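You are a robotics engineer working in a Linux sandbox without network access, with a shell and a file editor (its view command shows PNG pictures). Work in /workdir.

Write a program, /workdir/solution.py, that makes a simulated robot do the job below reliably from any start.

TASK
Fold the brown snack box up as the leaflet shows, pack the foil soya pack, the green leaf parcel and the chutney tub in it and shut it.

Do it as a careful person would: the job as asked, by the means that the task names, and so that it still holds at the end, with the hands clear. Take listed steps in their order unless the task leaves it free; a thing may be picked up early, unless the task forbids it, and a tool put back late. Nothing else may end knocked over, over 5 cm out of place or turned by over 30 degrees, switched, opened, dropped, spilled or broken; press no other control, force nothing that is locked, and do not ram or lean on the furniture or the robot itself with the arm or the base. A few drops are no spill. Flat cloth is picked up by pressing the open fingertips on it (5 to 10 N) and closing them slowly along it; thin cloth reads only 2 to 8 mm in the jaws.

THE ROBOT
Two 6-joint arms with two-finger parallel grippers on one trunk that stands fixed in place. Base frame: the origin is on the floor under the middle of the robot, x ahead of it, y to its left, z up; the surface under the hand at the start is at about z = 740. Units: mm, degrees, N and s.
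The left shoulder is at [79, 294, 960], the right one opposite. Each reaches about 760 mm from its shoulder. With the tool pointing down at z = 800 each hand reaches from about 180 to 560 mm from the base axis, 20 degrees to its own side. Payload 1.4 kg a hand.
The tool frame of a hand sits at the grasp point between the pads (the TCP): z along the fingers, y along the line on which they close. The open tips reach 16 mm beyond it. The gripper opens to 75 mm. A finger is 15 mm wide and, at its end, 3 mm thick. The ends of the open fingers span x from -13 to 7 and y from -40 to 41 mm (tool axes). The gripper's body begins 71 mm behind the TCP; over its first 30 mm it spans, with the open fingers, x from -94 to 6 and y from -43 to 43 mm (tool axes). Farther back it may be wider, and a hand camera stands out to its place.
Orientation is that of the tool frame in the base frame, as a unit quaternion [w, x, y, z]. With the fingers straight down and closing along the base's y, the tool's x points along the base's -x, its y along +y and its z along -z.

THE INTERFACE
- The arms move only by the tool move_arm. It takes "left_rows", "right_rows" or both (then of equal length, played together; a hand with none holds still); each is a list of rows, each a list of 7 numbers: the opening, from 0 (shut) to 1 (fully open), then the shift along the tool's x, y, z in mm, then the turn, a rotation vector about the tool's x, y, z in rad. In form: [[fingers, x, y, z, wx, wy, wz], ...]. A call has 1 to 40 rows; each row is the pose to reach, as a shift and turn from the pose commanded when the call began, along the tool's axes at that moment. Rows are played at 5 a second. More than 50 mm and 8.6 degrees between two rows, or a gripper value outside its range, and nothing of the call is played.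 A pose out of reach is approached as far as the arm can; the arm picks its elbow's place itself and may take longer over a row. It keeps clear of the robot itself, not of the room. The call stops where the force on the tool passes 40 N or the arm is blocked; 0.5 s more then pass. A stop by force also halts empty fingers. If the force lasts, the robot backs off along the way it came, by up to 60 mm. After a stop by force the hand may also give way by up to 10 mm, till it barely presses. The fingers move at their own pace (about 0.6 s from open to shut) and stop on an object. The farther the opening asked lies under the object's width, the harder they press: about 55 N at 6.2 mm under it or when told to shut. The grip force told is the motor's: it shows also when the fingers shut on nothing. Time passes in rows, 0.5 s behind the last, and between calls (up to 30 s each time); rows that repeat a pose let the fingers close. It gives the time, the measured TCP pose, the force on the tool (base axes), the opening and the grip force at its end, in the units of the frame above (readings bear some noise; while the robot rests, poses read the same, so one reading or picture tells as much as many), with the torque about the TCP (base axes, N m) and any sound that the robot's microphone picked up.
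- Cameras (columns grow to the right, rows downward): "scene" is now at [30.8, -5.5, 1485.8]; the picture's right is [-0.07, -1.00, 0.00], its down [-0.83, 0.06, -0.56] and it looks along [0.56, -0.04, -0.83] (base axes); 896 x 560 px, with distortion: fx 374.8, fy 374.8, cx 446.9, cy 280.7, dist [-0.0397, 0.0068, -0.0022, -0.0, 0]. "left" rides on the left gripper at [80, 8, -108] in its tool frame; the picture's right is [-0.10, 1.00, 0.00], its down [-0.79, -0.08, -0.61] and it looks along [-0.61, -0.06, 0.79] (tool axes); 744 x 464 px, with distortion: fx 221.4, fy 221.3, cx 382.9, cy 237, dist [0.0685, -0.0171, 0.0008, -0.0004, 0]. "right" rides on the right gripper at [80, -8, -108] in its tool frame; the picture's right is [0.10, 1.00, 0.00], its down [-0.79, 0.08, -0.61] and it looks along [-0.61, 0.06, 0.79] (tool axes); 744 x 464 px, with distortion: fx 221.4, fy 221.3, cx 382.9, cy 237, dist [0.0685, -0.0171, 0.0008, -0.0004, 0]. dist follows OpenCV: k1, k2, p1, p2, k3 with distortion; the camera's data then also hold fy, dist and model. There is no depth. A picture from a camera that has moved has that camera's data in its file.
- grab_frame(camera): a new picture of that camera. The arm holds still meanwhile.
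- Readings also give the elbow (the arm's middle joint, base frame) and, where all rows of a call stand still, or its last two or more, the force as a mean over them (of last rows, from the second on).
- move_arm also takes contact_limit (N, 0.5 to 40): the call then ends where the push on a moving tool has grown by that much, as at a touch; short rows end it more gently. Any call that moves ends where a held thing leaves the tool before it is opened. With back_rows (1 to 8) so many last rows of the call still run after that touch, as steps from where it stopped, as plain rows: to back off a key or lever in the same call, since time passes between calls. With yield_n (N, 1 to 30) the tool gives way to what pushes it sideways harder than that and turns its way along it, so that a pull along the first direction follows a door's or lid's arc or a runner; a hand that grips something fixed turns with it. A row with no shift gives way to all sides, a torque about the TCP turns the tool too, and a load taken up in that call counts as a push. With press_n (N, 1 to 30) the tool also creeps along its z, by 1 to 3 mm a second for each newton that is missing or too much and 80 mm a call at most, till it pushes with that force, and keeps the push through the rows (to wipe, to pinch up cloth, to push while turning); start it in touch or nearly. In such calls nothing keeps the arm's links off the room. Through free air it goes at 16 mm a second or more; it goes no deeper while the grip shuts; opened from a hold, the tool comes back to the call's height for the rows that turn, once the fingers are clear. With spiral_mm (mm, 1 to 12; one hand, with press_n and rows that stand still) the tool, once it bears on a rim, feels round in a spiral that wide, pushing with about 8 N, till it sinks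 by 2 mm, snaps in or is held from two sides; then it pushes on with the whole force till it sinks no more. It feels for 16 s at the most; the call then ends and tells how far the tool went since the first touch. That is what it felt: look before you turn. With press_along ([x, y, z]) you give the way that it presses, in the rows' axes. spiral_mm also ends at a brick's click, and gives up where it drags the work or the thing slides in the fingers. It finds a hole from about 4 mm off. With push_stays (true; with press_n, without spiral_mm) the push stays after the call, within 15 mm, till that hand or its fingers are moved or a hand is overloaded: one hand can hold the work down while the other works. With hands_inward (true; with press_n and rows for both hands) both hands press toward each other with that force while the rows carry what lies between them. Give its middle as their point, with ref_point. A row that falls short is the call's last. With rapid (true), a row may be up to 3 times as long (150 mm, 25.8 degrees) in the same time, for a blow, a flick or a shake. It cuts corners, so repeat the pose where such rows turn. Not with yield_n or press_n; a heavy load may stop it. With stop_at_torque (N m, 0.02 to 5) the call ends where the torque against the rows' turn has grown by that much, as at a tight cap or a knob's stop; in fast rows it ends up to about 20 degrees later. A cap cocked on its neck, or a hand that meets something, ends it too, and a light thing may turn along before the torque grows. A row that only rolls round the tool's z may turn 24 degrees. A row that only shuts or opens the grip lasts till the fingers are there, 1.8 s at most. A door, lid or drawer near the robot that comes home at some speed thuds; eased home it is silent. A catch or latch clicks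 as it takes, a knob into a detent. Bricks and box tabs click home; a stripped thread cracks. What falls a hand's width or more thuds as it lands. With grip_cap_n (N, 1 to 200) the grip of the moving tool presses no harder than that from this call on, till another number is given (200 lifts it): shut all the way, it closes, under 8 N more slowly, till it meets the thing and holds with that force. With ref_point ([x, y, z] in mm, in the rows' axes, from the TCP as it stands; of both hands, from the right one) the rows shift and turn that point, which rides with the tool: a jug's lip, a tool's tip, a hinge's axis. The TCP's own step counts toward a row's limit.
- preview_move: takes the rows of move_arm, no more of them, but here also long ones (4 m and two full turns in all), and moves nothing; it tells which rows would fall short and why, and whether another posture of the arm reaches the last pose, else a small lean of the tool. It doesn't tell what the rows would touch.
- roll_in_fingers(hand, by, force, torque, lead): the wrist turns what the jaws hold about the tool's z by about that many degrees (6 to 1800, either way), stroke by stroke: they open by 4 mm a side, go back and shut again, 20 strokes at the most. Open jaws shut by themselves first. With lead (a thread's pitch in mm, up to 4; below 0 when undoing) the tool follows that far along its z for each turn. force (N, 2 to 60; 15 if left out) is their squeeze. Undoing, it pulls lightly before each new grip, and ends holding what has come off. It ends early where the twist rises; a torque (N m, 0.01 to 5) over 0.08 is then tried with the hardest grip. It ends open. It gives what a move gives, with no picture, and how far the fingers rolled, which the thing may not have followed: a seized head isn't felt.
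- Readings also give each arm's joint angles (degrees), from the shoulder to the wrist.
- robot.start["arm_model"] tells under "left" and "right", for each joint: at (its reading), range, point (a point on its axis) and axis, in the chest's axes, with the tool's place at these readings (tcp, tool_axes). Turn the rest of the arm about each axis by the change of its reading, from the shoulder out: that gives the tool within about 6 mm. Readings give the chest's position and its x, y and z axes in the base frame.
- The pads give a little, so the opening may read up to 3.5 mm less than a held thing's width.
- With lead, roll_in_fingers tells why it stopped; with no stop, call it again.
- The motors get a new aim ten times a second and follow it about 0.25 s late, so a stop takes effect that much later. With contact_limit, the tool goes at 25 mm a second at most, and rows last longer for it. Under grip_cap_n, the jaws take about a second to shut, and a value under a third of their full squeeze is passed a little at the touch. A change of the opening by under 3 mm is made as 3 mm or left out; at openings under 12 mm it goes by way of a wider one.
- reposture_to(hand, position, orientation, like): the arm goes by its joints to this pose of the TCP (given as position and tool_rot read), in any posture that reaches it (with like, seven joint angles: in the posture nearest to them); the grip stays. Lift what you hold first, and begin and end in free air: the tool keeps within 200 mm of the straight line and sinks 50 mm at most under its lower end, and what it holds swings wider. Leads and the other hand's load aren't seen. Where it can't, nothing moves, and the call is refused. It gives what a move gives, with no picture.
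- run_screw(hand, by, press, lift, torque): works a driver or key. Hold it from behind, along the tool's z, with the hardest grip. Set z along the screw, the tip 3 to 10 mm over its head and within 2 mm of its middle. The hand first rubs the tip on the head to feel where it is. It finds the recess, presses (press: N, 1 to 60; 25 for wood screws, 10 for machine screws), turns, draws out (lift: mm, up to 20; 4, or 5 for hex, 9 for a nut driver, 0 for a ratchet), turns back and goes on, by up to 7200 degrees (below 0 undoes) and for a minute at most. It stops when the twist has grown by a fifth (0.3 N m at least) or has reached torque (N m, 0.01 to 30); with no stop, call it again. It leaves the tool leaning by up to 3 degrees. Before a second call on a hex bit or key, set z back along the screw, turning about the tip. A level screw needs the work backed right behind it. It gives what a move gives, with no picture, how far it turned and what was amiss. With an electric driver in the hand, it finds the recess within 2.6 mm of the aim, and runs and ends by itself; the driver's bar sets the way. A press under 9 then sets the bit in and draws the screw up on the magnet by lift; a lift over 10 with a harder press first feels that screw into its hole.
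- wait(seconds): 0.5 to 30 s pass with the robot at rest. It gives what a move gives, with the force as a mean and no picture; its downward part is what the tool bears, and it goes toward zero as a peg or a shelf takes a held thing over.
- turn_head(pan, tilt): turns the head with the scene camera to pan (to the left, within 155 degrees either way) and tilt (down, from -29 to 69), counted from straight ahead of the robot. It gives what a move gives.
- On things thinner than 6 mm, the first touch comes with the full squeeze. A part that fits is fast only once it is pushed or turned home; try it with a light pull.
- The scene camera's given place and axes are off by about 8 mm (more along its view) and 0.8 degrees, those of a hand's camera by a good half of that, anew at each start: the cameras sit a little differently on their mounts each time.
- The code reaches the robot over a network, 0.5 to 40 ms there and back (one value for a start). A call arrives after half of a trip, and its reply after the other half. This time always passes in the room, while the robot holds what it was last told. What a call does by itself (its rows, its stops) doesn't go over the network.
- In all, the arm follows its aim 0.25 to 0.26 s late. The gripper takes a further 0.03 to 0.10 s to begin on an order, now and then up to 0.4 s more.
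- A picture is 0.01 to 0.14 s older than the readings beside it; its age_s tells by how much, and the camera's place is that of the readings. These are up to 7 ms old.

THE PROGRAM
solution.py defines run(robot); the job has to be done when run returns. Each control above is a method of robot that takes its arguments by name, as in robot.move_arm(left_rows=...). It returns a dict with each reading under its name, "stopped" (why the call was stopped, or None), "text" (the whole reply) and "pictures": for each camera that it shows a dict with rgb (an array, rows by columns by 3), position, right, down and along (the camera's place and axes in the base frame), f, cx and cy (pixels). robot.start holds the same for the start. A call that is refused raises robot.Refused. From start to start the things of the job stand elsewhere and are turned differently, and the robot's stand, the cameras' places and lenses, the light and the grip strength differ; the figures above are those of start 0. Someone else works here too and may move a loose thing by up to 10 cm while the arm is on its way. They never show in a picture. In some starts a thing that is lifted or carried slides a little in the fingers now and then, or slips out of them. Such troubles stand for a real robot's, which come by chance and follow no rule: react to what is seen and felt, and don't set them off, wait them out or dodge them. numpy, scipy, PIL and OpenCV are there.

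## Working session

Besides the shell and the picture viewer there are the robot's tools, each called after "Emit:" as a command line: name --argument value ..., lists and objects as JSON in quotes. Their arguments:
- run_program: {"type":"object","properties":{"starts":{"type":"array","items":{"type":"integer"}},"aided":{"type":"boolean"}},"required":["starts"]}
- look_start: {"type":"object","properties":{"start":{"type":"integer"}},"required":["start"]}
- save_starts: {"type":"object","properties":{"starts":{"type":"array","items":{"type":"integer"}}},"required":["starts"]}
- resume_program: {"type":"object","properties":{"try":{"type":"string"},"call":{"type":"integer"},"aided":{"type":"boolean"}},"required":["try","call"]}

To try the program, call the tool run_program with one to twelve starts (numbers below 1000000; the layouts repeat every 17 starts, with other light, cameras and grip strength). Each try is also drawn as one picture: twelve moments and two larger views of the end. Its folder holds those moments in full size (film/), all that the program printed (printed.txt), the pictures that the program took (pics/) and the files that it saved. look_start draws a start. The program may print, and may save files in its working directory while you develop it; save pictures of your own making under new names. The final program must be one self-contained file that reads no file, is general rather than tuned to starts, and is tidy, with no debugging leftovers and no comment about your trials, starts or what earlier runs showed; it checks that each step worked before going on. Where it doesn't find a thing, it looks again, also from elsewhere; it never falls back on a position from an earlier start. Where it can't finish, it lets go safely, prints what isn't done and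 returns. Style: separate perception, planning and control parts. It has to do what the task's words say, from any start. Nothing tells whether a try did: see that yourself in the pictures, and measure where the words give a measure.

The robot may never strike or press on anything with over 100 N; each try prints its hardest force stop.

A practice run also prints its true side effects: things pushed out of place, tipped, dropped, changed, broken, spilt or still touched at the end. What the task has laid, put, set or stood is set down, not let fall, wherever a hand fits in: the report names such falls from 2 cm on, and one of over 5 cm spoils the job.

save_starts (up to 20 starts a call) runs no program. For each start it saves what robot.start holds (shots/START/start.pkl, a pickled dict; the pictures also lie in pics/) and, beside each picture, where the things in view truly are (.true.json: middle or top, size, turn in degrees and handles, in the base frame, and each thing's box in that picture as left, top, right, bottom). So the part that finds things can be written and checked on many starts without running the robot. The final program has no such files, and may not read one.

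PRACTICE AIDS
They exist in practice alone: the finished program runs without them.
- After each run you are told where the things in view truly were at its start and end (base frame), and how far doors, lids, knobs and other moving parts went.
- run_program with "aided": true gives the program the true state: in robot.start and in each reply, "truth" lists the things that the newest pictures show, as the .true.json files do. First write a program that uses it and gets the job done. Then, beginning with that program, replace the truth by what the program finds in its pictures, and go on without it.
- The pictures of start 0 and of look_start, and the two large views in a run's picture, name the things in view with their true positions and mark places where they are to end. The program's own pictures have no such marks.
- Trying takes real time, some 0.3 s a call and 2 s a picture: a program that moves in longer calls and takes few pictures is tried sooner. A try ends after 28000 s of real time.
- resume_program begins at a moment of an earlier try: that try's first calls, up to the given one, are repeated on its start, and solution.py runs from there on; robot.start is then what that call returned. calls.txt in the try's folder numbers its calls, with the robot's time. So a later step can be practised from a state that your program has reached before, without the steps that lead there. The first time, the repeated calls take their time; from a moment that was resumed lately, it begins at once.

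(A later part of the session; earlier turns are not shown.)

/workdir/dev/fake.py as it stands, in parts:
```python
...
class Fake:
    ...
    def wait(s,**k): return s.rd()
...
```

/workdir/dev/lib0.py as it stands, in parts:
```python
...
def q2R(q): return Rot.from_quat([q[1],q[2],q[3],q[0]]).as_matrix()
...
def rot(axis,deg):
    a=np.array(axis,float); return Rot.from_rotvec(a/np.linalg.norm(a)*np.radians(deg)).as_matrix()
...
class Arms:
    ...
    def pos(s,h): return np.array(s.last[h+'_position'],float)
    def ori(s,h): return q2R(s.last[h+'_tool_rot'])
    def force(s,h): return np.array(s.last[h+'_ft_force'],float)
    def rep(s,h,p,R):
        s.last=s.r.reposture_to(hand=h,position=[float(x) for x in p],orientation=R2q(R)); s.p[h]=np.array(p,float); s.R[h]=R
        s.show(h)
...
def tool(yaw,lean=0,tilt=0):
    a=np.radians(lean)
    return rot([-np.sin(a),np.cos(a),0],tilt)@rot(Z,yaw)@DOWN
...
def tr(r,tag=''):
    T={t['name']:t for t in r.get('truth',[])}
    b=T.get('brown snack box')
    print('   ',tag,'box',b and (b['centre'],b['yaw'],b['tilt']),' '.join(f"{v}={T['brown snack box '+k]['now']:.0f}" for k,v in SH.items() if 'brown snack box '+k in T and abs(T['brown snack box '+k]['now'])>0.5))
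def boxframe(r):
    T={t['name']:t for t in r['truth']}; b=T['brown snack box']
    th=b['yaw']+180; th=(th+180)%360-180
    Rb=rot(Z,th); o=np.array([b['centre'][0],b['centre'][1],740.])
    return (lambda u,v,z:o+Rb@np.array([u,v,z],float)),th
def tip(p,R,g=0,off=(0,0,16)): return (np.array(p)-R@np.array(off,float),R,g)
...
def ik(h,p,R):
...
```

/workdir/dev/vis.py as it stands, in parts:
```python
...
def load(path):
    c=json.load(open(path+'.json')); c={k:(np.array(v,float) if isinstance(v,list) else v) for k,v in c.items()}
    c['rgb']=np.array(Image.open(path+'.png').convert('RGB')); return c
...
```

Emit:
run_program --starts '[1]' --aided true

```text
start 1: the program ran to its end; ended at 81 s after 35 calls; force stops 0; side effects: snack box is still touched; picture: runs/005_start1/film.png
truly, at the start (base frame, mm): brown snack box middle [335.0, -58.0, 741.0], turned 178.0 degrees; foil soya pack middle [301.0, 226.0, 750.0], turned 67.0 degrees; brown snack box inside top [334.0, -59.0, 743.0], turned 178.0 degrees; green leaf parcel middle [465.0, 278.0, 750.0], turned -94.0 degrees; chutney tub middle [539.0, 15.0, 750.0], turned -43.0 degrees; brown snack box right side middle [221.0, -53.0, 741.0], turned to 0.0 degrees (shut 90.0, open 0.0); brown snack box right front ear middle [227.0, 65.0, 741.0], turned to -0.0 degrees (shut 90.0, open 0.0); brown snack box front wall middle [339.0, 61.0, 741.0], turned to -0.0 degrees (shut 90.0, open 0.0); brown snack box right back ear middle [217.0, -170.0, 741.0], turned to 0.0 degrees (shut 90.0, open 0.0); brown snack box wall top middle [341.0, 90.0, 741.0], turned to -0.0 degrees (shut 90.0, open 0.0); brown snack box back wall middle [330.0, -176.0, 741.0], turned to -0.0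 degrees (shut 90.0, open 0.0); brown snack box inner wall middle [342.0, 120.0, 741.0], turned to -0.0 degrees (shut 90.0, open 0.0); brown snack box left side middle [448.0, -62.0, 741.0], turned to 0.0 degrees (shut 90.0, open 0.0); brown snack box left front ear middle [452.0, 55.0, 741.0], turned to -0.0 degrees (shut 90.0, open 0.0); brown snack box left back ear middle [443.0, -180.0, 741.0], turned to 0.0 degrees (shut 90.0, open 0.0); brown snack box right lid wing middle [222.0, -288.0, 741.0], turned to 0.0 degrees (shut 90.0, open 0.0)
truly, at the end (base frame, mm): brown snack box middle [334.0, -62.0, 741.0], turned 177.0 degrees; foil soya pack middle [301.0, 226.0, 750.0], turned 67.0 degrees; brown snack box inside top [334.0, -63.0, 743.0], turned 177.0 degrees; green leaf parcel middle [465.0, 278.0, 750.0], turned -94.0 degrees; chutney tub middle [539.0, 15.0, 750.0], turned -43.0 degrees; brown snack box front wall middle [340.0, 56.0, 742.0], turned to 0.0 degrees (shut 90.0, open 0.0); brown snack box left side middle [447.0, -68.0, 742.0], turned to 0.3 degrees (shut 90.0, open 0.0); brown snack box wall top middle [342.0, 86.0, 742.0], turned to -0.0 degrees (shut 90.0, open 0.0); brown snack box left back ear middle [441.0, -185.0, 742.0], turned to 0.0 degrees (shut 90.0, open 0.0); brown snack box right front ear middle [227.0, 61.0, 742.0], turned to -0.0 degrees (shut 90.0, open 0.0); brown snack box right side middle [221.0, -56.0, 742.0], turned to 0.0 degrees (shut 90.0, open 0.0); brown snack box inner wall middle [343.0, 116.0, 742.0], turned to -0.0 degrees (shut 90.0, open 0.0); brown snack box left front ear middle [453.0, 50.0, 742.0], turned to -0.0 degrees (shut 90.0, open 0.0); brown snack box back wall middle [328.0, -180.0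, 741.0], turned to -0.0 degrees (shut 90.0, open 0.0); brown snack box right back ear middle [215.0, -173.0, 742.0], turned to 0.0 degrees (shut 90.0, open 0.0); brown snack box left lid wing middle [425.0, -301.0, 742.0], turned to 0.0 degrees (shut 90.0, open 0.0)
truly, parts that move: brown snack box right side turns from 90 (shut) to 0 (open) degrees: 0 at the start, 0 to 0 on the way, 0 at the end; brown snack box right front ear turns from 90 (shut) to 0 (open) degrees: -0 at the start, -0 to -0 on the way, -0 at the end; brown snack box front wall turns from 90 (shut) to 0 (open) degrees: -0 at the start, -0 to -0 on the way, 0 at the end; brown snack box right back ear turns from 90 (shut) to 0 (open) degrees: 0 at the start, 0 to 0 on the way, 0 at the end; brown snack box wall top turns from 90 (shut) to 0 (open) degrees: -0 at the start, -0 to -0 on the way, -0 at the end; brown snack box back wall turns from 90 (shut) to 0 (open) degrees: -0 at the start, -0 to -0 on the way, -0 at the end; brown snack box inner wall turns from 90 (shut) to 0 (open) degrees: -0 at the start, -0 to -0 on the way, -0 at the end; brown snack box left side turns from 90 (shut) to 0 (open) degrees: 0 at the start, 0 to 0.3 on the way, 0.3 at the end
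0, -61.0, 741.0], 178.0, 0) 
r t 20.1 cmd [471.9 -92.8 758. ] err [ 7.3 -0.2  0. ] F [1.8 0.7 1.1] w 0.0  
    (132, 2) box ([335.0, -61.0, 741.0], 178.0, 0) 
r t 21.4 cmd [470.9 -92.8 764. ] err [ 6.8 -1.3 -5.4] F [ 6.5  1.5 -0.3] w 0.0  
    (131, 8) box ([334.0, -61.0, 741.0], 177.0, 0) 
r t 22.7 cmd [467.9 -92.7 770. ] err [ 1.3 -2.6 -8.5] F [ 5.   2.2 -1.5] w 0.0  
    (128, 14) box ([334.0, -61.0, 741.0], 177.0, 0) 
r t 24.2 cmd [459.9 -92.4 778. ] err [-0.7 -3.9 -7.3] F [ 4.6  1.6 -0.9] w 0.0  
    (120, 22) box ([334.0, -61.0, 741.0], 177.0, 0) 
r t 25.8 cmd [449.9 -92.  784. ] err [-1.6 -3.5 -6.2] F [ 3.1  1.8 -1. ] w 0.0  
    (110, 28) box ([334.0, -61.0, 741.0], 177.0, 0) 
r t 27.5 cmd [437.9 -91.6 788. ] err [-0.5 -3.2 -4.7] F [ 4.3  2.2 -0.5] w 0.0  
    (98, 32) box ([334.0, -61.0, 741.0], 177.0, 0) 
r t 29.0 cmd [427.9 -91.3 788. ] err [-0.1 -2.4 -4.8] F [ 3.2  1.  -0.6] w 0.0  
    (88, 32) box ([334.0, -62.0, 741.0], 177.0, 0) 
r t 30.7 cmd [484.9 -93.3 788. ] err [0.2 1.7 4.1] F [-7.7 -2.8  0.1] w 0.0  
    rel box ([334.0, -62.0, 741.0], 177.0, 0) 
     box ([334.0, -62.0, 741.0], 177.0, 0) 
r t 38.8 cmd [427.9 -91.3 788. ] err [-0.7 -2.6 -5.1] F [ 4.   1.1 -0.7] w 0.0  
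    (88, 32) box ([334.0, -62.0, 741.0], 177.0, 0) 
r t 40.1 cmd [417.9 -90.9 788. ] err [-0.7 -1.9 -5.7] F [4.8 0.9 0.1] w 0.0  
    (78, 32) box ([334.0, -62.0, 741.0], 177.0, 0) 
r t 41.4 cmd [407.9 -90.6 788. ] err [-0.7 -2.4 -5.5] F [ 2.6  1.6 -0.9] w 0.0  
    (68, 32) box ([334.0, -62.0, 741.0], 177.0, 0) 
r t 44.4 cmd [484.9 -93.3 788. ] err [0.4 3.2 3.9] F [-5.7 -2.2 -0.4] w 0.0  
    (145, 32) box ([334.0, -62.0, 741.0], 177.0, 0) 
r t 47.7 cmd [394.9 -90.1 788. ] err [ 0.5 -2.7 -4.8] F [ 3.9  1.9 -0.5] w 0.0  
    (55, 32) box ([334.0, -62.0, 741.0], 177.0, 0) 
r t 51.0 cmd [484.9 -93.3 788. ] err [-0.6  2.5  3.6] F [-6.7 -1.9  0.1] w 0.0  
    (145, 32) box ([334.0, -62.0, 741.0], 177.0, 0) 
r t 54.3 cmd [394.9 -90.1 788. ] err [-0.7 -2.8 -4.7] F [ 3.9  1.2 -0.6] w 0.0  
    (55, 32) box ([334.0, -62.0, 741.0], 177.0, 0) 
r t 55.7 cmd [384.9 -89.8 776. ] err [-0.3 -2.9 -4. ] F [ 3.2  1.5 -1.2] w 0.0  
    (45, 20) box ([334.0, -62.0, 741.0], 177.0, 0) 
r t 57.0 cmd [394.9 -90.1 788. ] err [-3.4 -1.1 -4.9] F [ 0.1 -0.4 -0.6] w 0.0  
    (55, 32) box ([334.0, -62.0, 741.0], 177.0, 0) 
r t 60.3 cmd [484.9 -93.3 788. ] err [-0.4  1.8  3.7] F [-5.2 -1.8  0.3] w 0.0  
    (145, 32) box ([334.0, -62.0, 741.0], 177.0, 0) 
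     box ([334.0, -62.0, 741.0], 177.0, 0)
```

```bash
cd /workdir/runs/005_start1; grep -v box printed.txt | head -16
```

```text
r t 1.0 cmd [ 382.5 -129.7  890. ] err [-3.2  1.2  2.2] F [-4.4 -1.4 -0.1] w 75.0  
l t 2.1 cmd [316.9  -2.3 840. ] err [6.3 0.  6.7] F [-0.3  0.4  1.9] w 75.0  
l t 3.6 cmd [316.9   6.8 763.1] err [ 1.4 -1.   4. ] F [ 0.4 -0.8  2.1] w 0.0  
l t 4.7 cmd [316.9   6.8 756.1] err [ 0.4 -0.4  3. ] F [-0.6 -0.6  1.3] w 0.0  
l t 5.9 cmd [316.9   6.8 751.1] err [ 1.3 -1.2  6.3] F [1.4 0.7 2.5] w 0.0  
l t 7.0 cmd [316.9   6.8 746.1] err [ 1.5 -2.6 10.5] F [-0.1  2.   4.7] w 0.0  
l t 8.1 cmd [316.9   6.8 741.1] err [ 1.5 -4.6 14.9] F [-1.3  1.7  7.2] w 0.0  
r t 10.0 cmd [491.9 -93.5 776. ] err [1.  3.  4.9] F [-9.6 -3.9  1.2] w 0.0  
r t 11.2 cmd [491.9 -93.5 756. ] err [ 3.8  4.  10.3] F [0.5 0.7 0.8] w 0.0  
r t 12.3 cmd [491.9 -93.5 753. ] err [2.8 3.6 8.1] F [0.3 0.6 1.6] w 0.0  
r t 13.4 cmd [491.9 -93.5 750. ] err [2.3 3.4 7.2] F [0.5 1.4 1.1] w 0.0  
r t 14.9 cmd [483.9 -93.2 752. ] err [8.8 4.1 5.4] F [5.1 2.4 1.5] w 0.0  
r t 16.1 cmd [479.9 -93.1 752. ] err [11.8  4.3  5.2] F [6.6 3.4 2.5] w 0.0  
r t 17.4 cmd [475.9 -92.9 752. ] err [15.2  4.9  5.5] F [7.3 2.8 2.7] w 0.0  
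r t 18.7 cmd [471.9 -92.8 752. ] err [17.7  4.5  5.7] F [5.4 1.4 1.5] w 0.0  
r t 20.1 cmd [471.9 -92.8 758. ] err [ 7.3 -0.2  0. ] F [1.8 0.7 1.1] w 0.0  
```

```bash
cd /workdir/dev; cat >> lib0.py <<'EOF'
def chain(h,q):
    s=1 if h=='left' else -1
    az=np.radians(-s*q[0]); er=np.array([np.cos(az),np.sin(az),0]); el=np.cross(Z,er)
    dirn=lambda a: er*np.sin(np.radians(a))+Z*np.cos(np.radians(a))
    b=np.array([60,300*s,960.]); sh=b+20*er; e=sh+264*dirn(q[1]); J=e+252.2*dirn(q[1]+q[2]-13.77); d=dirn(q[1]+q[2]+q[3]); W=J+74*d
    x0=np.cross(el,d); lat=np.radians(s*(q[4]-90)); zt=d*np.cos(lat)+el*np.sin(lat)
    a=np.radians(-s*q[5]); xt=x0*np.cos(a)+np.cross(zt,x0)*np.sin(a)
    R=np.stack([xt,np.cross(zt,xt),zt],1)
    return W+166.3*zt+44*xt,R,np.array([b,sh,e,J,W,W]),np.array([-s*Z,el,el,el,-s*x0,-s*zt])
def jac(h,q,pt):
    _,_,P,A=chain(h,q); return np.hstack([np.cross(A,(pt-P)/1000),A]).T
LOG=[]
def _show2(s,h,tag=''):
    LOG.append(dict(h=h,p=s.p[h].copy(),R=s.R[h].copy(),r={k:v for k,v in s.last.items() if k!='pictures'}))
    pickle.dump(LOG,open('log.pkl','wb'))
    if s.last['stopped']: print(h,s.last['t'],s.last['stopped'])
Arms.show=_show2
EOF
cat > e2.py <<'EOF'
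def run(robot):
    A=Arms(robot)
    B,th=boxframe(robot.start); Rb=rot(Z,th)
    RL=tool(0,90,35)
    A.rep('right',B(50,-70,150),tool(th))
    A.rep('left',B(-20,55,100),RL)
    for z in (10,-5,-15,-30):
        A.go(left=tip(B(-20,55-min(z,0)*0.5,z),RL),hold=2)
    RR=tool(th); E=np.array((6,0,16))
    def go(u,z,step=4,show=True):
        r=A.go(right=tip(B(u,-30,z),RR,0,E),step=step,hold=1)
        if show: tr(r,f"{u,z} {Rb.T@(A.pos('right')+A.ori('right')@E-B(0,0,0))} F{A.force('right')}")
    go(150,20,30,False)
    for u,z in [(148,-4),(140,-2),(130,-2),(120,-2),(110,-2),(110,3),(110,8),(110,14),(110,22),(105,28),(98,32),(88,32)]: go(u,z)
    for u,z in [(145,32),(75,32),(145,32),(55,32),(145,32),(55,32),(45,20),(55,32),(145,32)]: go(u,z,8)
    tr(robot.wait(seconds=20))
EOF
cat lib0.py e2.py > ../solution.py; python3 fake.py 1; python3 -c "
from lib0 import *
for h in('left','right'):
    R=tool(30,50,30);q,_=ik(h,[400,20,800],R);c=chain(h,q);print(c[0],abs(c[1]-R).max())
    J=jac(h,q,c[0]);print(np.abs(np.array([(chain(h,q+1e-3*e)[0]-c[0])/np.radians(1e-3)/1000 for e in np.eye(6)]).T-J[:3]).max())"
```

```text
calls 29
[400.  20. 800.] 4.440892098500626e-16
3.216057825994323e-06
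[335.9 -40.2 796. ] 4.440892098500626e-16
2.4072828101462385e-06
```

Emit:
run_program --starts '[1]' --aided true

```text
start 1: the program ran to its end; ended at 67 s after 29 calls; force stops 0; side effects: snack box is still touched; picture: runs/006_start1/film.png
truly, at the start (base frame, mm): brown snack box middle [335.0, -58.0, 741.0], turned 178.0 degrees; foil soya pack middle [301.0, 226.0, 750.0], turned 67.0 degrees; brown snack box inside top [334.0, -59.0, 743.0], turned 178.0 degrees; green leaf parcel middle [465.0, 278.0, 750.0], turned -94.0 degrees; chutney tub middle [539.0, 15.0, 750.0], turned -43.0 degrees; brown snack box right side middle [221.0, -53.0, 741.0], turned to 0.0 degrees (shut 90.0, open 0.0); brown snack box right front ear middle [227.0, 65.0, 741.0], turned to -0.0 degrees (shut 90.0, open 0.0); brown snack box front wall middle [339.0, 61.0, 741.0], turned to -0.0 degrees (shut 90.0, open 0.0); brown snack box right back ear middle [217.0, -170.0, 741.0], turned to 0.0 degrees (shut 90.0, open 0.0); brown snack box wall top middle [341.0, 90.0, 741.0], turned to -0.0 degrees (shut 90.0, open 0.0); brown snack box back wall middle [330.0, -176.0, 741.0], turned to -0.0 degrees (shut 90.0, open 0.0); brown snack box inner wall middle [342.0, 120.0, 741.0], turned to -0.0 degrees (shut 90.0, open 0.0); brown snack box left side middle [448.0, -62.0, 741.0], turned to 0.0 degrees (shut 90.0, open 0.0); brown snack box left front ear middle [452.0, 55.0, 741.0], turned to -0.0 degrees (shut 90.0, open 0.0); brown snack box left back ear middle [443.0, -180.0, 741.0], turned to 0.0 degrees (shut 90.0, open 0.0); brown snack box right lid wing middle [222.0, -288.0, 741.0], turned to 0.0 degrees (shut 90.0, open 0.0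)
truly, at the end (base frame, mm): brown snack box middle [332.0, -60.0, 741.0], turned 176.0 degrees; foil soya pack middle [301.0, 226.0, 750.0], turned 67.0 degrees; brown snack box inside top [332.0, -62.0, 743.0], turned 176.0 degrees; green leaf parcel middle [465.0, 278.0, 750.0], turned -94.0 degrees; chutney tub middle [539.0, 15.0, 750.0], turned -43.0 degrees; brown snack box front wall middle [340.0, 58.0, 742.0], turned to 0.0 degrees (shut 90.0, open 0.0); brown snack box left side middle [445.0, -68.0, 742.0], turned to 1.1 degrees (shut 90.0, open 0.0); brown snack box wall top middle [342.0, 87.0, 742.0], turned to -0.0 degrees (shut 90.0, open 0.0); brown snack box right front ear middle [228.0, 64.0, 742.0], turned to 0.0 degrees (shut 90.0, open 0.0); brown snack box left back ear middle [437.0, -185.0, 742.0], turned to 0.0 degrees (shut 90.0, open 0.0); brown snack box inner wall middle [344.0, 117.0, 742.0], turned to -0.0 degrees (shut 90.0, open 0.0); brown snack box right side middle [220.0, -53.0, 742.0], turned to 0.0 degrees (shut 90.0, open 0.0); brown snack box left front ear middle [453.0, 49.0, 742.0], turned to 0.0 degrees (shut 90.0, open 0.0); brown snack box back wall middle [325.0, -178.0, 741.0], turned to 0.0 degrees (shut 90.0, open 0.0); brown snack box right back ear middle [212.0, -170.0, 742.0], turned to 0.0 degrees (shut 90.0, open 0.0); brown snack box left lid wing middle [419.0, -302.0, 742.0], turned to 0.0 degrees (shut 90.0, open 0.0)
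truly, parts that move: brown snack box right side turns from 90 (shut) to 0 (open) degrees: 0 at the start, 0 to 0 on the way, 0 at the end; brown snack box right front ear turns from 90 (shut) to 0 (open) degrees: -0 at the start, -0 to -0 on the way, 0 at the end; brown snack box front wall turns from 90 (shut) to 0 (open) degrees: -0 at the start, -0 to -0 on the way, 0 at the end; brown snack box right back ear turns from 90 (shut) to 0 (open) degrees: 0 at the start, 0 to 0 on the way, 0 at the end; brown snack box wall top turns from 90 (shut) to 0 (open) degrees: -0 at the start, -0 to -0 on the way, -0 at the end; brown snack box back wall turns from 90 (shut) to 0 (open) degrees: -0 at the start, -0 to -0 on the way, 0 at the end; brown snack box inner wall turns from 90 (shut) to 0 (open) degrees: -0 at the start, -0 to -0 on the way, -0 at the end; brown snack box left side turns from 90 (shut) to 0 (open) degrees: 0 at the start, 0 to 2.8 on the way, 1.1 at the end
    (148, -4) [151.2 -26.    4.7] F[0.6 0.5 1.2] box ([335.0, -59.0, 741.0], 178.0, 0) 
    (140, -2) [148.  -26.1   1.5] F[5.7 2.6 1.1] box ([335.0, -59.0, 741.0], 178.0, 0) 
    (130, -2) [145.2 -25.5   1.2] F[5.9 1.4 0.7] box ([335.0, -59.0, 741.0], 178.0, 0) 
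    (120, -2) [138.8 -27.    1.2] F[6.6 1.4 1.6] box ([335.0, -59.0, 741.0], 178.0, 0) 
    (110, -2) [138.6 -26.4   1.7] F[7.9 1.4 1. ] box ([335.0, -59.0, 741.0], 178.0, 0) 
    (110, 3) [138.4 -26.7   2. ] F[ 6.6  2.  -0.2] box ([335.0, -59.0, 741.0], 178.0, 0) 
    (110, 8) [136.9 -29.    2.8] F[ 5.9  0.9 -0.7] box ([334.0, -59.0, 741.0], 177.0, 0) 
    (110, 14) [135.4 -31.2   5.1] F[ 4.4 -0.6 -2.1] box ([332.0, -60.0, 741.0], 176.0, 0) LS=3
    (110, 22) [110.9 -35.   13.6] F[-1.5 -0.7 -0.2] box ([332.0, -60.0, 741.0], 176.0, 0) LS=1
    (105, 28) [106.3 -33.1  22.4] F[ 5.1  2.  -1.1] box ([332.0, -60.0, 741.0], 176.0, 0) LS=1
    (98, 32) [ 97.7 -33.9  26.1] F[ 4.1  2.  -1.3] box ([332.0, -60.0, 741.0], 176.0, 0) LS=1
    (88, 32) [ 88.  -34.6  26.1] F[ 4.   1.4 -0.6] box ([332.0, -60.0, 741.0], 176.0, 0) LS=1
    (145, 32) [143.7 -29.7  36.4] F[-6.8 -3.1  0.6] box ([332.0, -60.0, 741.0], 176.0, 0) LS=1
    (75, 32) [ 74.8 -34.3  27.5] F[ 4.1  2.1 -0.8] box ([332.0, -60.0, 741.0], 176.0, 0) LS=1
    (145, 32) [145.6 -29.1  35.3] F[-5.  -1.7  0.5] box ([332.0, -60.0, 741.0], 176.0, 0) LS=1
    (55, 32) [ 56.4 -34.2  27.4] F[ 4.1  1.6 -0.7] box ([332.0, -60.0, 741.0], 176.0, 0) LS=1
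    (145, 32) [146.4 -28.3  35.6] F[-6.4 -2.5  1. ] box ([332.0, -60.0, 741.0], 176.0, 0) LS=1
    (55, 32) [ 55.2 -32.4  27.3] F[ 2.7  0.9 -0.7] box ([332.0, -60.0, 741.0], 176.0, 0) LS=1
    (45, 20) [ 45.2 -32.9  15.4] F[ 2.7  0.9 -0.9] box ([332.0, -60.0, 741.0], 176.0, 0) LS=1
    (55, 32) [ 50.5 -32.1  25.7] F[-2.7 -1.5 -1. ] box ([332.0, -60.0, 741.0], 176.0, 0) LS=1
    (145, 32) [146.  -28.7  36.1] F[-5.6 -2.6  0.8] box ([332.0, -60.0, 741.0], 176.0, 0) LS=1
     box ([332.0, -60.0, 741.0], 176.0, 0) LS=1
```

```bash
cd /workdir/dev; python3 -c "
from lib0 import *
np.set_printoptions(precision=2)
L=pickle.load(open('../runs/006_start1/log.pkl','rb'))
D=[];T=[]
for l in L:
    h=l['h'];r=l['r'];p=np.array(r[h+'_position']);q=np.delete(r[h+'_joint angles'],2)
    q=ik(h,p,q2R(r[h+'_tool_rot']))[0]
    qc=ik(h,l['p'],l['R'])[0]
    tau=-jac(h,q,p).T@np.r_[r[h+'_ft_force'],r[h+'_ft_torque']]
    D.append(qc-q);T.append(tau);print(h[0],qc-q,tau)
D=np.radians(D);T=np.array(T)
for j in range(6):
    k=np.polyfit(D[:,j],T[:,j],1);print(j,k,np.std(np.polyval(k,D[:,j])-T[:,j]))
"
```

```text
r [-0.29  0.59 -0.43 -0.22  0.15 -0.24] [-0.27 -0.4  -1.43 -1.15  0.11  0.03]
l [ 0.26  0.69  1.   -0.89 -0.7   0.43] [ 0.    0.61  0.29 -0.04  0.15 -0.03]
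l [-0.09  0.65  0.2  -0.53 -0.2  -0.01] [-0.07  0.88  0.71  0.23  0.2  -0.1 ]
l [ 0.1   1.11  0.47 -1.2   0.69 -0.14] [-0.21  1.08  0.37 -0.02  0.39 -0.11]
l [ 0.13  1.96  0.5  -1.17  2.56 -0.5 ] [ 1.01  2.69  1.23  0.16  0.52 -0.2 ]
l [ 0.27  3.02  0.88 -1.71  5.8  -1.18] [ 1.01  3.84  1.11 -0.08  1.11 -0.32]
r [-0.25  1.25 -1.35  0.81  0.18 -0.55] [ 0.17 -1.49 -2.46 -2.19 -0.1   0.14]
r [-0.19  0.64  0.9  -0.62  0.08 -0.49] [-0.03  0.68  0.45  0.12  0.06 -0.08]
r [ 0.08 -0.35  1.75  0.08  0.2  -0.1 ] [ 0.05  1.74  2.09  1.44  0.04 -0.08]
r [0.37 0.19 0.88 2.16 0.13 0.19] [ 0.64  1.57  2.08  1.47 -0.17 -0.06]
r [ 0.69 -0.04  1.4   2.18 -0.03  0.28] [ 0.76  2.05  2.49  1.56 -0.21 -0.04]
r [ 0.99  0.02  1.67  3.65 -0.55  0.27] [ 1.07  2.02  2.82  1.88 -0.29 -0.07]
r [ 0.96 -0.33  1.22  4.5  -0.7   0.24] [ 0.55  1.34  2.3   1.72 -0.13 -0.11]
r [ 0.96 -0.7   0.89  4.74 -1.12  0.26] [ 0.82  0.99  1.92  1.56 -0.25 -0.03]
r [ 0.96 -0.99  0.55  4.92 -1.53  0.27] [ 1.16 -0.05  0.93  1.08 -0.39  0.  ]
r [ 0.42 -1.12  0.08  0.43 -0.47  0.24] [-0.01 -0.39 -0.57 -0.38  0.01  0.01]
r [ 0.25 -0.81  0.18  0.32 -0.36  0.42] [ 0.24  0.52  1.56  1.34 -0.11 -0.07]
r [ 0.21 -1.04  0.42 -0.25 -0.46  0.38] [ 0.03  0.28  1.25  1.15 -0.02 -0.04]
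r [ 0.31 -1.04  0.37 -0.22 -0.45  0.47] [ 0.26  0.51  1.31  1.04 -0.13 -0.03]
r [-0.26  1.45 -1.73  0.7  -0.45 -0.21] [-0.07 -0.92 -1.9  -1.76 -0.02  0.12]
r [ 0.31 -0.83  0.29 -0.29 -0.34  0.48] [ 0.08  0.49  1.43  1.12 -0.04 -0.08]
r [-0.2   0.9  -0.87  0.55 -0.39 -0.26] [-0.28 -0.65 -1.34 -1.27  0.07  0.04]
r [ 0.39 -1.03  0.63 -0.34 -0.37  0.56] [ 0.27  0.47  1.4   1.04 -0.15 -0.04]
r [-0.24  0.49  0.    0.08 -0.39 -0.19] [-0.21 -0.66 -1.63 -1.65  0.09  0.06]
r [ 0.14 -1.12  0.73 -0.44 -0.31  0.3 ] [ 0.25  0.17  0.81  0.63 -0.12 -0.03]
r [ 0.18 -0.97  0.51 -0.28 -0.36  0.35] [ 0.26  0.16  0.84  0.67 -0.16 -0.03]
r [-0.24 -0.66 -0.57  0.24 -0.35 -0.07] [-0.06 -0.86 -1.23 -0.63 -0.07  0.06]
r [-0.23  0.72 -0.33  0.19 -0.39 -0.18] [-0.06 -0.66 -1.52 -1.5  -0.06  0.12]
0 [46.82  0.09] 0.2802104873915604
1 [18.99  0.54] 1.1222818039374314
2 [90.25 -0.03] 0.7061596730832425
3 [15.36  0.1 ] 1.0731840114675515
4 [11.12  0.01] 0.12655028062573379
5 [ 2.61 -0.04] 0.09072700588480462
```

```bash
cd /workdir/dev; cat >> lib0.py <<'EOF'
KP=np.array([80,80,80,10,10,10.])
def ftip(h,p,R,F,g=0,off=(0,0,16)):
    q=ik(h,np.array(p)-R@np.array(off,float),R)[0]
    dq=np.degrees(jac(h,q,np.array(p))[:3].T@np.array(F,float)/KP)
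    c=chain(h,q+dq); return c[0],c[1],g
def fest(A,h,off=(0,0,16)):
    q=ik(h,A.pos(h),A.ori(h))[0]; tau=np.radians(ik(h,A.p[h],A.R[h])[0]-q)*KP
    w=1/np.array([.5,1.4,1.1,.07,.07,.07]); J=jac(h,q,A.pos(h)+A.ori(h)@np.array(off,float))[:3].T
    return np.linalg.lstsq(J*w[:,None],tau*w,rcond=None)[0]
EOF
cat > e2.py <<'EOF'
def run(robot):
    A=Arms(robot)
    B,th=boxframe(robot.start); Rb=rot(Z,th)
    RL=tool(0,110,35)
    A.rep('right',B(50,-100,150),tool(th))
    A.rep('left',B(-40,20,100),RL)
    A.go(left=tip(B(-40,20,8),RL))
    A.go(left=ftip('left',B(-40,20,3),RL,[0,0,-20]),step=8)
    RR=tool(th); E=np.array((6,0,16))
    def go(u,z,F=(0,0,0),step=4,show=True):
        r=A.go(right=ftip('right',B(u,0,z),RR,Rb@F,0,E),step=step,hold=1)
        if show: tr(r,f"{u,z} {Rb.T@(A.pos('right')+A.ori('right')@E-B(0,0,0))} F{fest(A,'right')}")
    go(150,20,step=30,show=False)
    go(146,-4,show=False)
    go(138,0,[-3,0,0]);go(138,0,[-8,0,0])
    for z in (4,8,12,16,20): go(138,z,[-8,0,0])
    go(132,26,[-4,0,0])
    for u,z in [(110,32),(88,35),(145,35),(75,35),(145,35),(55,35),(145,35),(55,35),(35,25),(55,35),(145,35)]: go(u,z,step=8)
    tr(robot.wait(seconds=20))
EOF
cat lib0.py e2.py > ../solution.py; python3 fake.py 1
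```

```text
calls 26call 3 ikL,ikR,clear,plate [46.7 25.9 80.8 11.4] A.go(left=tip(B(-40,20,8),RL))
call 5 ikL,ikR,clear,plate [43.3  1.6 97.3 49.8] go(150,20,step=30,show=False)
call 6 ikL,ikR,clear,plate [43.3  2.1 92.4 49.8] go(146,-4,show=False)
call 17 ikL,ikR,clear,plate [43.3  2.9 73.2 49.8] for u,z in [(110,32),(88,35),(145,35),(75,35),(145,35),(55,35),(145,35),(55,35),(35,25),(55,35),(145,35)]: go(
call 19 ikL,ikR,clear,plate [43.3  2.9 69.5 49.8] for u,z in [(110,32),(88,35),(145,35),(75,35),(145,35),(55,35),(145,35),(55,35),(35,25),(55,35),(145,35)]: go(
call 21 ikL,ikR,clear,plate [43.3  2.9 65.7 49.8] for u,z in [(110,32),(88,35),(145,35),(75,35),(145,35),(55,35),(145,35),(55,35),(35,25),(55,35),(145,35)]: go(
call 25 ikL,ikR,clear,plate [43.3  2.9 65.7 49.8] for u,z in [(110,32),(88,35),(145,35),(75,35),(145,35),(55,35),(145,35),(55,35),(35,25),(55,35),(145,35)]: go(
```

```bash
cd /workdir/dev; sed -i "s/B(u,0,z)/B(u,-25,z)/; s/B(-40,20,/B(-35,0,/g" e2.py;  cat lib0.py e2.py > ../solution.py; python3 fake.py 1
```

```text
calls 26
```

Emit:
run_program --starts '[1]' --aided true

```text
start 1: the program ran to its end; ended at 67 s after 26 calls; force stops 0; side effects: snack box is still touched; picture: runs/007_start1/film.png
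truly, at the start (base frame, mm): brown snack box middle [335.0, -58.0, 741.0], turned 178.0 degrees; foil soya pack middle [301.0, 226.0, 750.0], turned 67.0 degrees; brown snack box inside top [334.0, -59.0, 743.0], turned 178.0 degrees; green leaf parcel middle [465.0, 278.0, 750.0], turned -94.0 degrees; chutney tub middle [539.0, 15.0, 750.0], turned -43.0 degrees; brown snack box right side middle [221.0, -53.0, 741.0], turned to 0.0 degrees (shut 90.0, open 0.0); brown snack box right front ear middle [227.0, 65.0, 741.0], turned to -0.0 degrees (shut 90.0, open 0.0); brown snack box front wall middle [339.0, 61.0, 741.0], turned to -0.0 degrees (shut 90.0, open 0.0); brown snack box right back ear middle [217.0, -170.0, 741.0], turned to 0.0 degrees (shut 90.0, open 0.0); brown snack box wall top middle [341.0, 90.0, 741.0], turned to -0.0 degrees (shut 90.0, open 0.0); brown snack box back wall middle [330.0, -176.0, 741.0], turned to -0.0 degrees (shut 90.0, open 0.0); brown snack box inner wall middle [342.0, 120.0, 741.0], turned to -0.0 degrees (shut 90.0, open 0.0); brown snack box left side middle [448.0, -62.0, 741.0], turned to 0.0 degrees (shut 90.0, open 0.0); brown snack box left front ear middle [452.0, 55.0, 741.0], turned to -0.0 degrees (shut 90.0, open 0.0); brown snack box left back ear middle [443.0, -180.0, 741.0], turned to 0.0 degrees (shut 90.0, open 0.0); brown snack box right lid wing middle [222.0, -288.0, 741.0], turned to 0.0 degrees (shut 90.0, open 0.0)
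truly, at the end (base frame, mm): brown snack box middle [316.0, -61.0, 741.0], turned 173.0 degrees; foil soya pack middle [301.0, 226.0, 750.0], turned 67.0 degrees; brown snack box inside top [316.0, -63.0, 743.0], turned 173.0 degrees; green leaf parcel middle [465.0, 278.0, 750.0], turned -94.0 degrees; chutney tub middle [539.0, 15.0, 750.0], turned -43.0 degrees; brown snack box left side middle [429.0, -75.0, 741.0], turned to -0.0 degrees (shut 90.0, open 0.0); brown snack box right side middle [204.0, -47.0, 742.0], turned to 0.0 degrees (shut 90.0, open 0.0); brown snack box front wall middle [330.0, 56.0, 741.0], turned to -0.0 degrees (shut 90.0, open 0.0); brown snack box right front ear middle [218.0, 69.0, 742.0], turned to 0.0 degrees (shut 90.0, open 0.0); brown snack box left back ear middle [414.0, -191.0, 742.0], turned to 0.0 degrees (shut 90.0, open 0.0); brown snack box wall top middle [334.0, 86.0, 741.0], turned to 0.0 degrees (shut 90.0, open 0.0); brown snack box back wall middle [302.0, -178.0, 741.0], turned to 0.0 degrees (shut 90.0, open 0.0); brown snack box left front ear middle [443.0, 42.0, 742.0], turned to 0.0 degrees (shut 90.0, open 0.0); brown snack box right back ear middle [190.0, -164.0, 742.0], turned to 0.0 degrees (shut 90.0, open 0.0); brown snack box inner wall middle [338.0, 115.0, 742.0], turned to 0.0 degrees (shut 90.0, open 0.0); brown snack box left lid wing middle [390.0, -306.0, 742.0], turned to 0.0 degrees (shut 90.0, open 0.0)
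truly, parts that move: brown snack box right side turns from 90 (shut) to 0 (open) degrees: 0 at the start, 0 to 0 on the way, 0 at the end; brown snack box right front ear turns from 90 (shut) to 0 (open) degrees: -0 at the start, -0 to -0 on the way, 0 at the end; brown snack box front wall turns from 90 (shut) to 0 (open) degrees: -0 at the start, -0 to -0 on the way, -0 at the end; brown snack box right back ear turns from 90 (shut) to 0 (open) degrees: 0 at the start, 0 to 0 on the way, 0 at the end; brown snack box wall top turns from 90 (shut) to 0 (open) degrees: -0 at the start, -0 to -0 on the way, 0 at the end; brown snack box back wall turns from 90 (shut) to 0 (open) degrees: -0 at the start, -0 to -0 on the way, 0 at the end; brown snack box inner wall turns from 90 (shut) to 0 (open) degrees: -0 at the start, -0 to -0 on the way, 0 at the end; brown snack box left side turns from 90 (shut) to 0 (open) degrees: 0 at the start, 0 to 0 on the way, -0 at the end
    (138, 0) [133.3 -26.4   1.6] F[-2.2  0.1 -1.9] box ([330.0, -59.0, 741.0], 177.0, 0) 
    (138, 0) [ 81.7 -32.7   6.2] F[-1.1  0.1 -1.7] box ([316.0, -61.0, 741.0], 173.0, 0) 
    (138, 4) [ 79.3 -34.    7.6] F[-0.7  0.1 -1.2] box ([316.0, -61.0, 741.0], 173.0, 0) 
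    (138, 8) [ 77.4 -35.3   8.8] F[-0.3  0.2  0.2] box ([316.0, -61.0, 741.0], 173.0, 0) 
    (138, 12) [ 76.2 -35.3   9.6] F[-0.   0.1  1.1] box ([316.0, -61.0, 741.0], 173.0, 0) 
    (138, 16) [ 74.7 -36.3  12.9] F[0.3 0.2 1.5] box ([316.0, -61.0, 741.0], 173.0, 0) 
    (138, 20) [ 74.8 -36.3  15.7] F[0.4 0.3 1.3] box ([316.0, -61.0, 741.0], 173.0, 0) 
    (132, 26) [ 98.6 -29.8  20.3] F[ 0.4 -0.1  0.8] box ([316.0, -61.0, 741.0], 173.0, 0) 
    (110, 32) [108.8 -27.8  26.6] F[0.3 0.  0. ] box ([316.0, -61.0, 741.0], 173.0, 0) 
    (88, 35) [ 87.5 -27.3  29. ] F[ 0.4  0.  -0.3] box ([316.0, -61.0, 741.0], 173.0, 0) 
    (145, 35) [144.3 -20.9  38.2] F[-0.2 -0.5  0.6] box ([316.0, -61.0, 741.0], 173.0, 0) 
    (75, 35) [ 74.6 -27.2  30.8] F[ 0.3  0.2 -0.4] box ([316.0, -61.0, 741.0], 173.0, 0) 
    (145, 35) [144.6 -22.2  38.7] F[-0.2 -0.3  0.2] box ([316.0, -61.0, 741.0], 173.0, 0) 
    (55, 35) [ 54.1 -26.9  31. ] F[0.3 0.1 0.1] box ([316.0, -61.0, 741.0], 173.0, 0) 
    (145, 35) [144.5 -21.3  40.3] F[-0.1 -0.4 -0.3] box ([316.0, -61.0, 741.0], 173.0, 0) 
    (55, 35) [ 53.8 -25.6  31. ] F[0.4 0.  0.3] box ([316.0, -61.0, 741.0], 173.0, 0) 
    (35, 25) [ 34.2 -26.4  20.6] F[ 0.3  0.1 -0. ] box ([316.0, -61.0, 741.0], 173.0, 0) 
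    (55, 35) [ 53.9 -22.   39.5] F[-0.  -0.4 -0.2] box ([316.0, -61.0, 741.0], 173.0, 0) 
    (145, 35) [144.2 -20.3  39. ] F[ 0.1 -0.3 -0.3] box ([316.0, -61.0, 741.0], 173.0, 0) 
     box ([316.0, -61.0, 741.0], 173.0, 0)
```

```bash
cd /workdir/dev; python3 -c "
from lib0 import *
np.set_printoptions(precision=2)
L=pickle.load(open('../runs/007_start1/log.pkl','rb'))
C={}
for l in L[:9]:
    C[l['h']]=l;r=l['r']
    for h in C:
        p=np.array(r[h+'_position']);R=q2R(r[h+'_tool_rot'])
        q=ik(h,p,R)[0]
        qc=ik(h,C[h]['p'],C[h]['R'])[0]
        tau=-jac(h,q,p).T@np.r_[r[h+'_ft_force'],r[h+'_ft_torque']]
        print(h[0],p+16*R[:,2],r[h+'_ft_force'],np.radians(qc-q)*KP,tau)
    tr(r)
" | tail -21
python3 -c "
import mujoco;print(mujoco.__version__)
import os
os.environ['MUJOCO_GL']='osmesa'
"; ldconfig -p | grep -i -E "osmesa|libEGL|libGL\." ; which gcc
```

```text
r [ 384.29 -157.98  878.7 ] [-0.4, 0.6, 0.8] [-0.07  0.97  0.31  0.04  0.01 -0.04] [-0.2   0.27  0.14 -0.05  0.11 -0.08]
l [301.45 -58.65 752.54] [-1.3, -0.5, 2.5] [-0.18  0.93  0.25 -0.07 -0.05 -0.06] [-0.52  0.78  0.29  0.03  0.32 -0.14]
     box ([335.0, -58.0, 741.0], 178.0, 0) 
r [ 384.16 -157.98  878.7 ] [0.8, -0.2, 1.0] [-0.05  0.86  0.45  0.01  0.01 -0.04] [ 0.22  0.38  0.41  0.13 -0.05 -0.03]
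l [295.95 -50.93 744.29] [-0.9, 0.0, 2.9] [-0.14  9.65  4.05  1.85  1.17 -0.42] [-0.3   1.06  0.48  0.2   0.29 -0.06]
     box ([335.0, -58.0, 741.0], 178.0, 0) 
r [491.1  -90.41 762.5 ] [-6.7, -3.2, -0.7] [ 0.44  1.44 -1.99  0.15  0.03  0.04] [-0.03 -1.63 -2.15 -1.72 -0.06  0.16]
l [296.03 -50.83 744.38] [-0.2, -0.3, 2.7] [-0.06  9.64  4.13  1.83  1.18 -0.43] [-0.13  1.11  0.71  0.31  0.2  -0.06]
     box ([334.0, -58.0, 741.0], 178.0, 0) 
r [489.03 -89.14 741.2 ] [2.1, 0.4, 2.1] [ 0.31  0.61  0.57 -0.06  0.    0.05] [ 0.25  1.37  1.04  0.41 -0.01 -0.  ]
l [296.03 -50.73 744.38] [-0.1, 0.0, 2.6] [-0.04  9.66  4.11  1.83  1.19 -0.43] [ 0.02  0.94  0.53  0.18  0.19 -0.14]
     box ([334.0, -58.0, 741.0], 178.0, 0) 
r [473.28 -89.26 741.41] [5.2, 0.9, 0.1] [ 0.91  0.15  1.81  0.4  -0.11  0.04] [ 0.71  1.13  1.61  1.27 -0.3  -0.04]
l [294.07 -50.64 744.35] [-0.4, 0.3, 2.6] [-0.06  9.63  4.29  1.74  1.26 -0.42] [-0.02  0.96  0.45  0.19  0.18 -0.09]
     box ([330.0, -59.0, 741.0], 177.0, 0) 
r [421.39 -93.64 744.88] [-0.3, 0.0, -0.4] [ 0.39  0.79  0.45  0.08 -0.04  0.04] [-0.09 -0.18 -0.11  0.01 -0.04  0.02]
l [291.16 -49.95 743.91] [-0.4, -0.2, 2.3] [-0.02  9.59  4.23  1.66  1.37 -0.43] [-0.21  0.81  0.43  0.13  0.27 -0.07]
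     box ([316.0, -61.0, 741.0], 173.0, 0) 
r [418.9  -94.9  746.22] [-1.1, -0.9, 0.0] [ 0.47  0.17  0.34  0.03 -0.02  0.03] [ 0.08 -0.24 -0.38 -0.28 -0.07  0.06]
l [291.16 -49.95 743.91] [0.0, -0.1, 2.2] [-0.02  9.59  4.23  1.66  1.37 -0.43] [-0.06  0.78  0.46  0.14  0.21 -0.06]
     box ([316.0, -61.0, 741.0], 173.0, 0) 
3.10.0bash: ldconfig: command not found
which: no gcc in (/usr/local/sbin:/usr/local/bin:/usr/sbin:/usr/bin:/sbin:/bin)
```

```bash
cd /workdir/dev; python3 -c "
from lib0 import *
L=pickle.load(open('../runs/007_start1/log.pkl','rb'))
base=set(L[0]['r'])
for l in L[:6]:
    print(l['r']['t'],l['p'],{k:v for k,v in l['r'].items() if k not in base},l['r']['stopped'])
print(L[3]['r']['text'][-400:])
"
```

```text
1.0 [ 381.5 -159.7  890. ] {} None
2.2 [300.  -56.8 840. ] {} None
3.3 [296.9 -48.2 761.1] {"left joints allow a turn about the tool's z of": [170.0, -60.0]} None
4.7 [243.9  37.5 689.4] {'left hand out of reach, approached as far as the arm can': "row 4 (row 4: the arm would meet the robot's body; short by 5.0 mm and 1.0 degrees)", "left joints allow a turn about the tool's z of": [170.0, -70.0]} None
6.6 [490.  -88.4 776. ] {"right joints allow a turn about the tool's z of": [90.0, -150.0]} None
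8.7 [486.  -88.3 752. ] {"right joints allow a turn about the tool's z of": [90.0, -150.0]} None
ft_force: [0.8, -0.2, 1.0]
right_ft_torque: [0.01, 0.0, -0.04]
right_gripper_width: 75.0
right_grip_force: 0.1
right_joint angles: [20.8, 27.9, 0.0, 89.0, 62.0, 89.9, 23.0]
right_elbow: [194.1, -248.9, 1193.1]
left joints allow a turn about the tool's z of: [170.0, -70.0]
chest position: [0.0, -0.0, 960.0]
chest axes: [[1.0, 0.0, 0.0], [0.0, 1.0, 0.0], [0.0, 0.0, 1.0]]
head pan, tilt: [18.9, 65.5]
```

```bash
cd /workdir/dev; cat >> lib0.py <<'EOF'
def _show3(s,h,tag=''):
    _show2(s,h)
    for k,v in s.last.items():
        if not k.startswith(('left_','right_','chest','head','left joints','right joints')) and k not in('stopped','text','t','truth','pictures'): print('!',s.last['t'],k,v)
Arms.show=_show3
EOF
cat > e2.py <<'EOF'
def run(robot):
    A=Arms(robot)
    B,th=boxframe(robot.start); Rb=rot(Z,th)
    RL=tool(55,140,10)
    A.rep('right',B(80,-130,100),tool(th))
    A.rep('left',B(-20,30,100),RL)
    A.go(left=tip(B(-20,30,3),RL,1))
    A.go(left=ftip('left',B(-20,30,3),RL,[0,0,-20],1),step=8)
    print(A.force('left'))
    RR=tool(th); E=np.array((6,0,16))
    def go(u,z,F=(0,0,0),step=4,show=True,v=-40):
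        r=A.go(right=ftip('right',B(u,v,z),RR,Rb@F,0,E),step=step,hold=1)
        if show: tr(r,f"{u,z} {Rb.T@(A.pos('right')+A.ori('right')@E-B(0,0,0))} F{fest(A,'right')}")
    go(150,20,step=30,show=False)
    go(146,-4,show=False)
    go(138,0,[-3,0,-1]);go(138,0,[-7,0,-1])
    for z in (4,8,12,16,20): go(138,z,[-7,0,0])
    go(132,26,[-4,0,0])
    go(120,32)
    A.go(left=tip(B(-20,30,20),RL,1))
    A.go(left=tip(B(-20,65,10),RL,1))
    A.go(left=ftip('left',B(-20,65,3),RL,[0,0,-20],1),step=8)
    for u,z in [(110,32),(135,35),(80,35),(135,35),(55,35),(135,35),(55,35),(35,25),(55,35),(135,35)]: go(u,z,step=8,v=-75)
    tr(robot.wait(seconds=20))
EOF
cat lib0.py e2.py > ../solution.py; python3 fake.py 1
```

```text
calls 29
```

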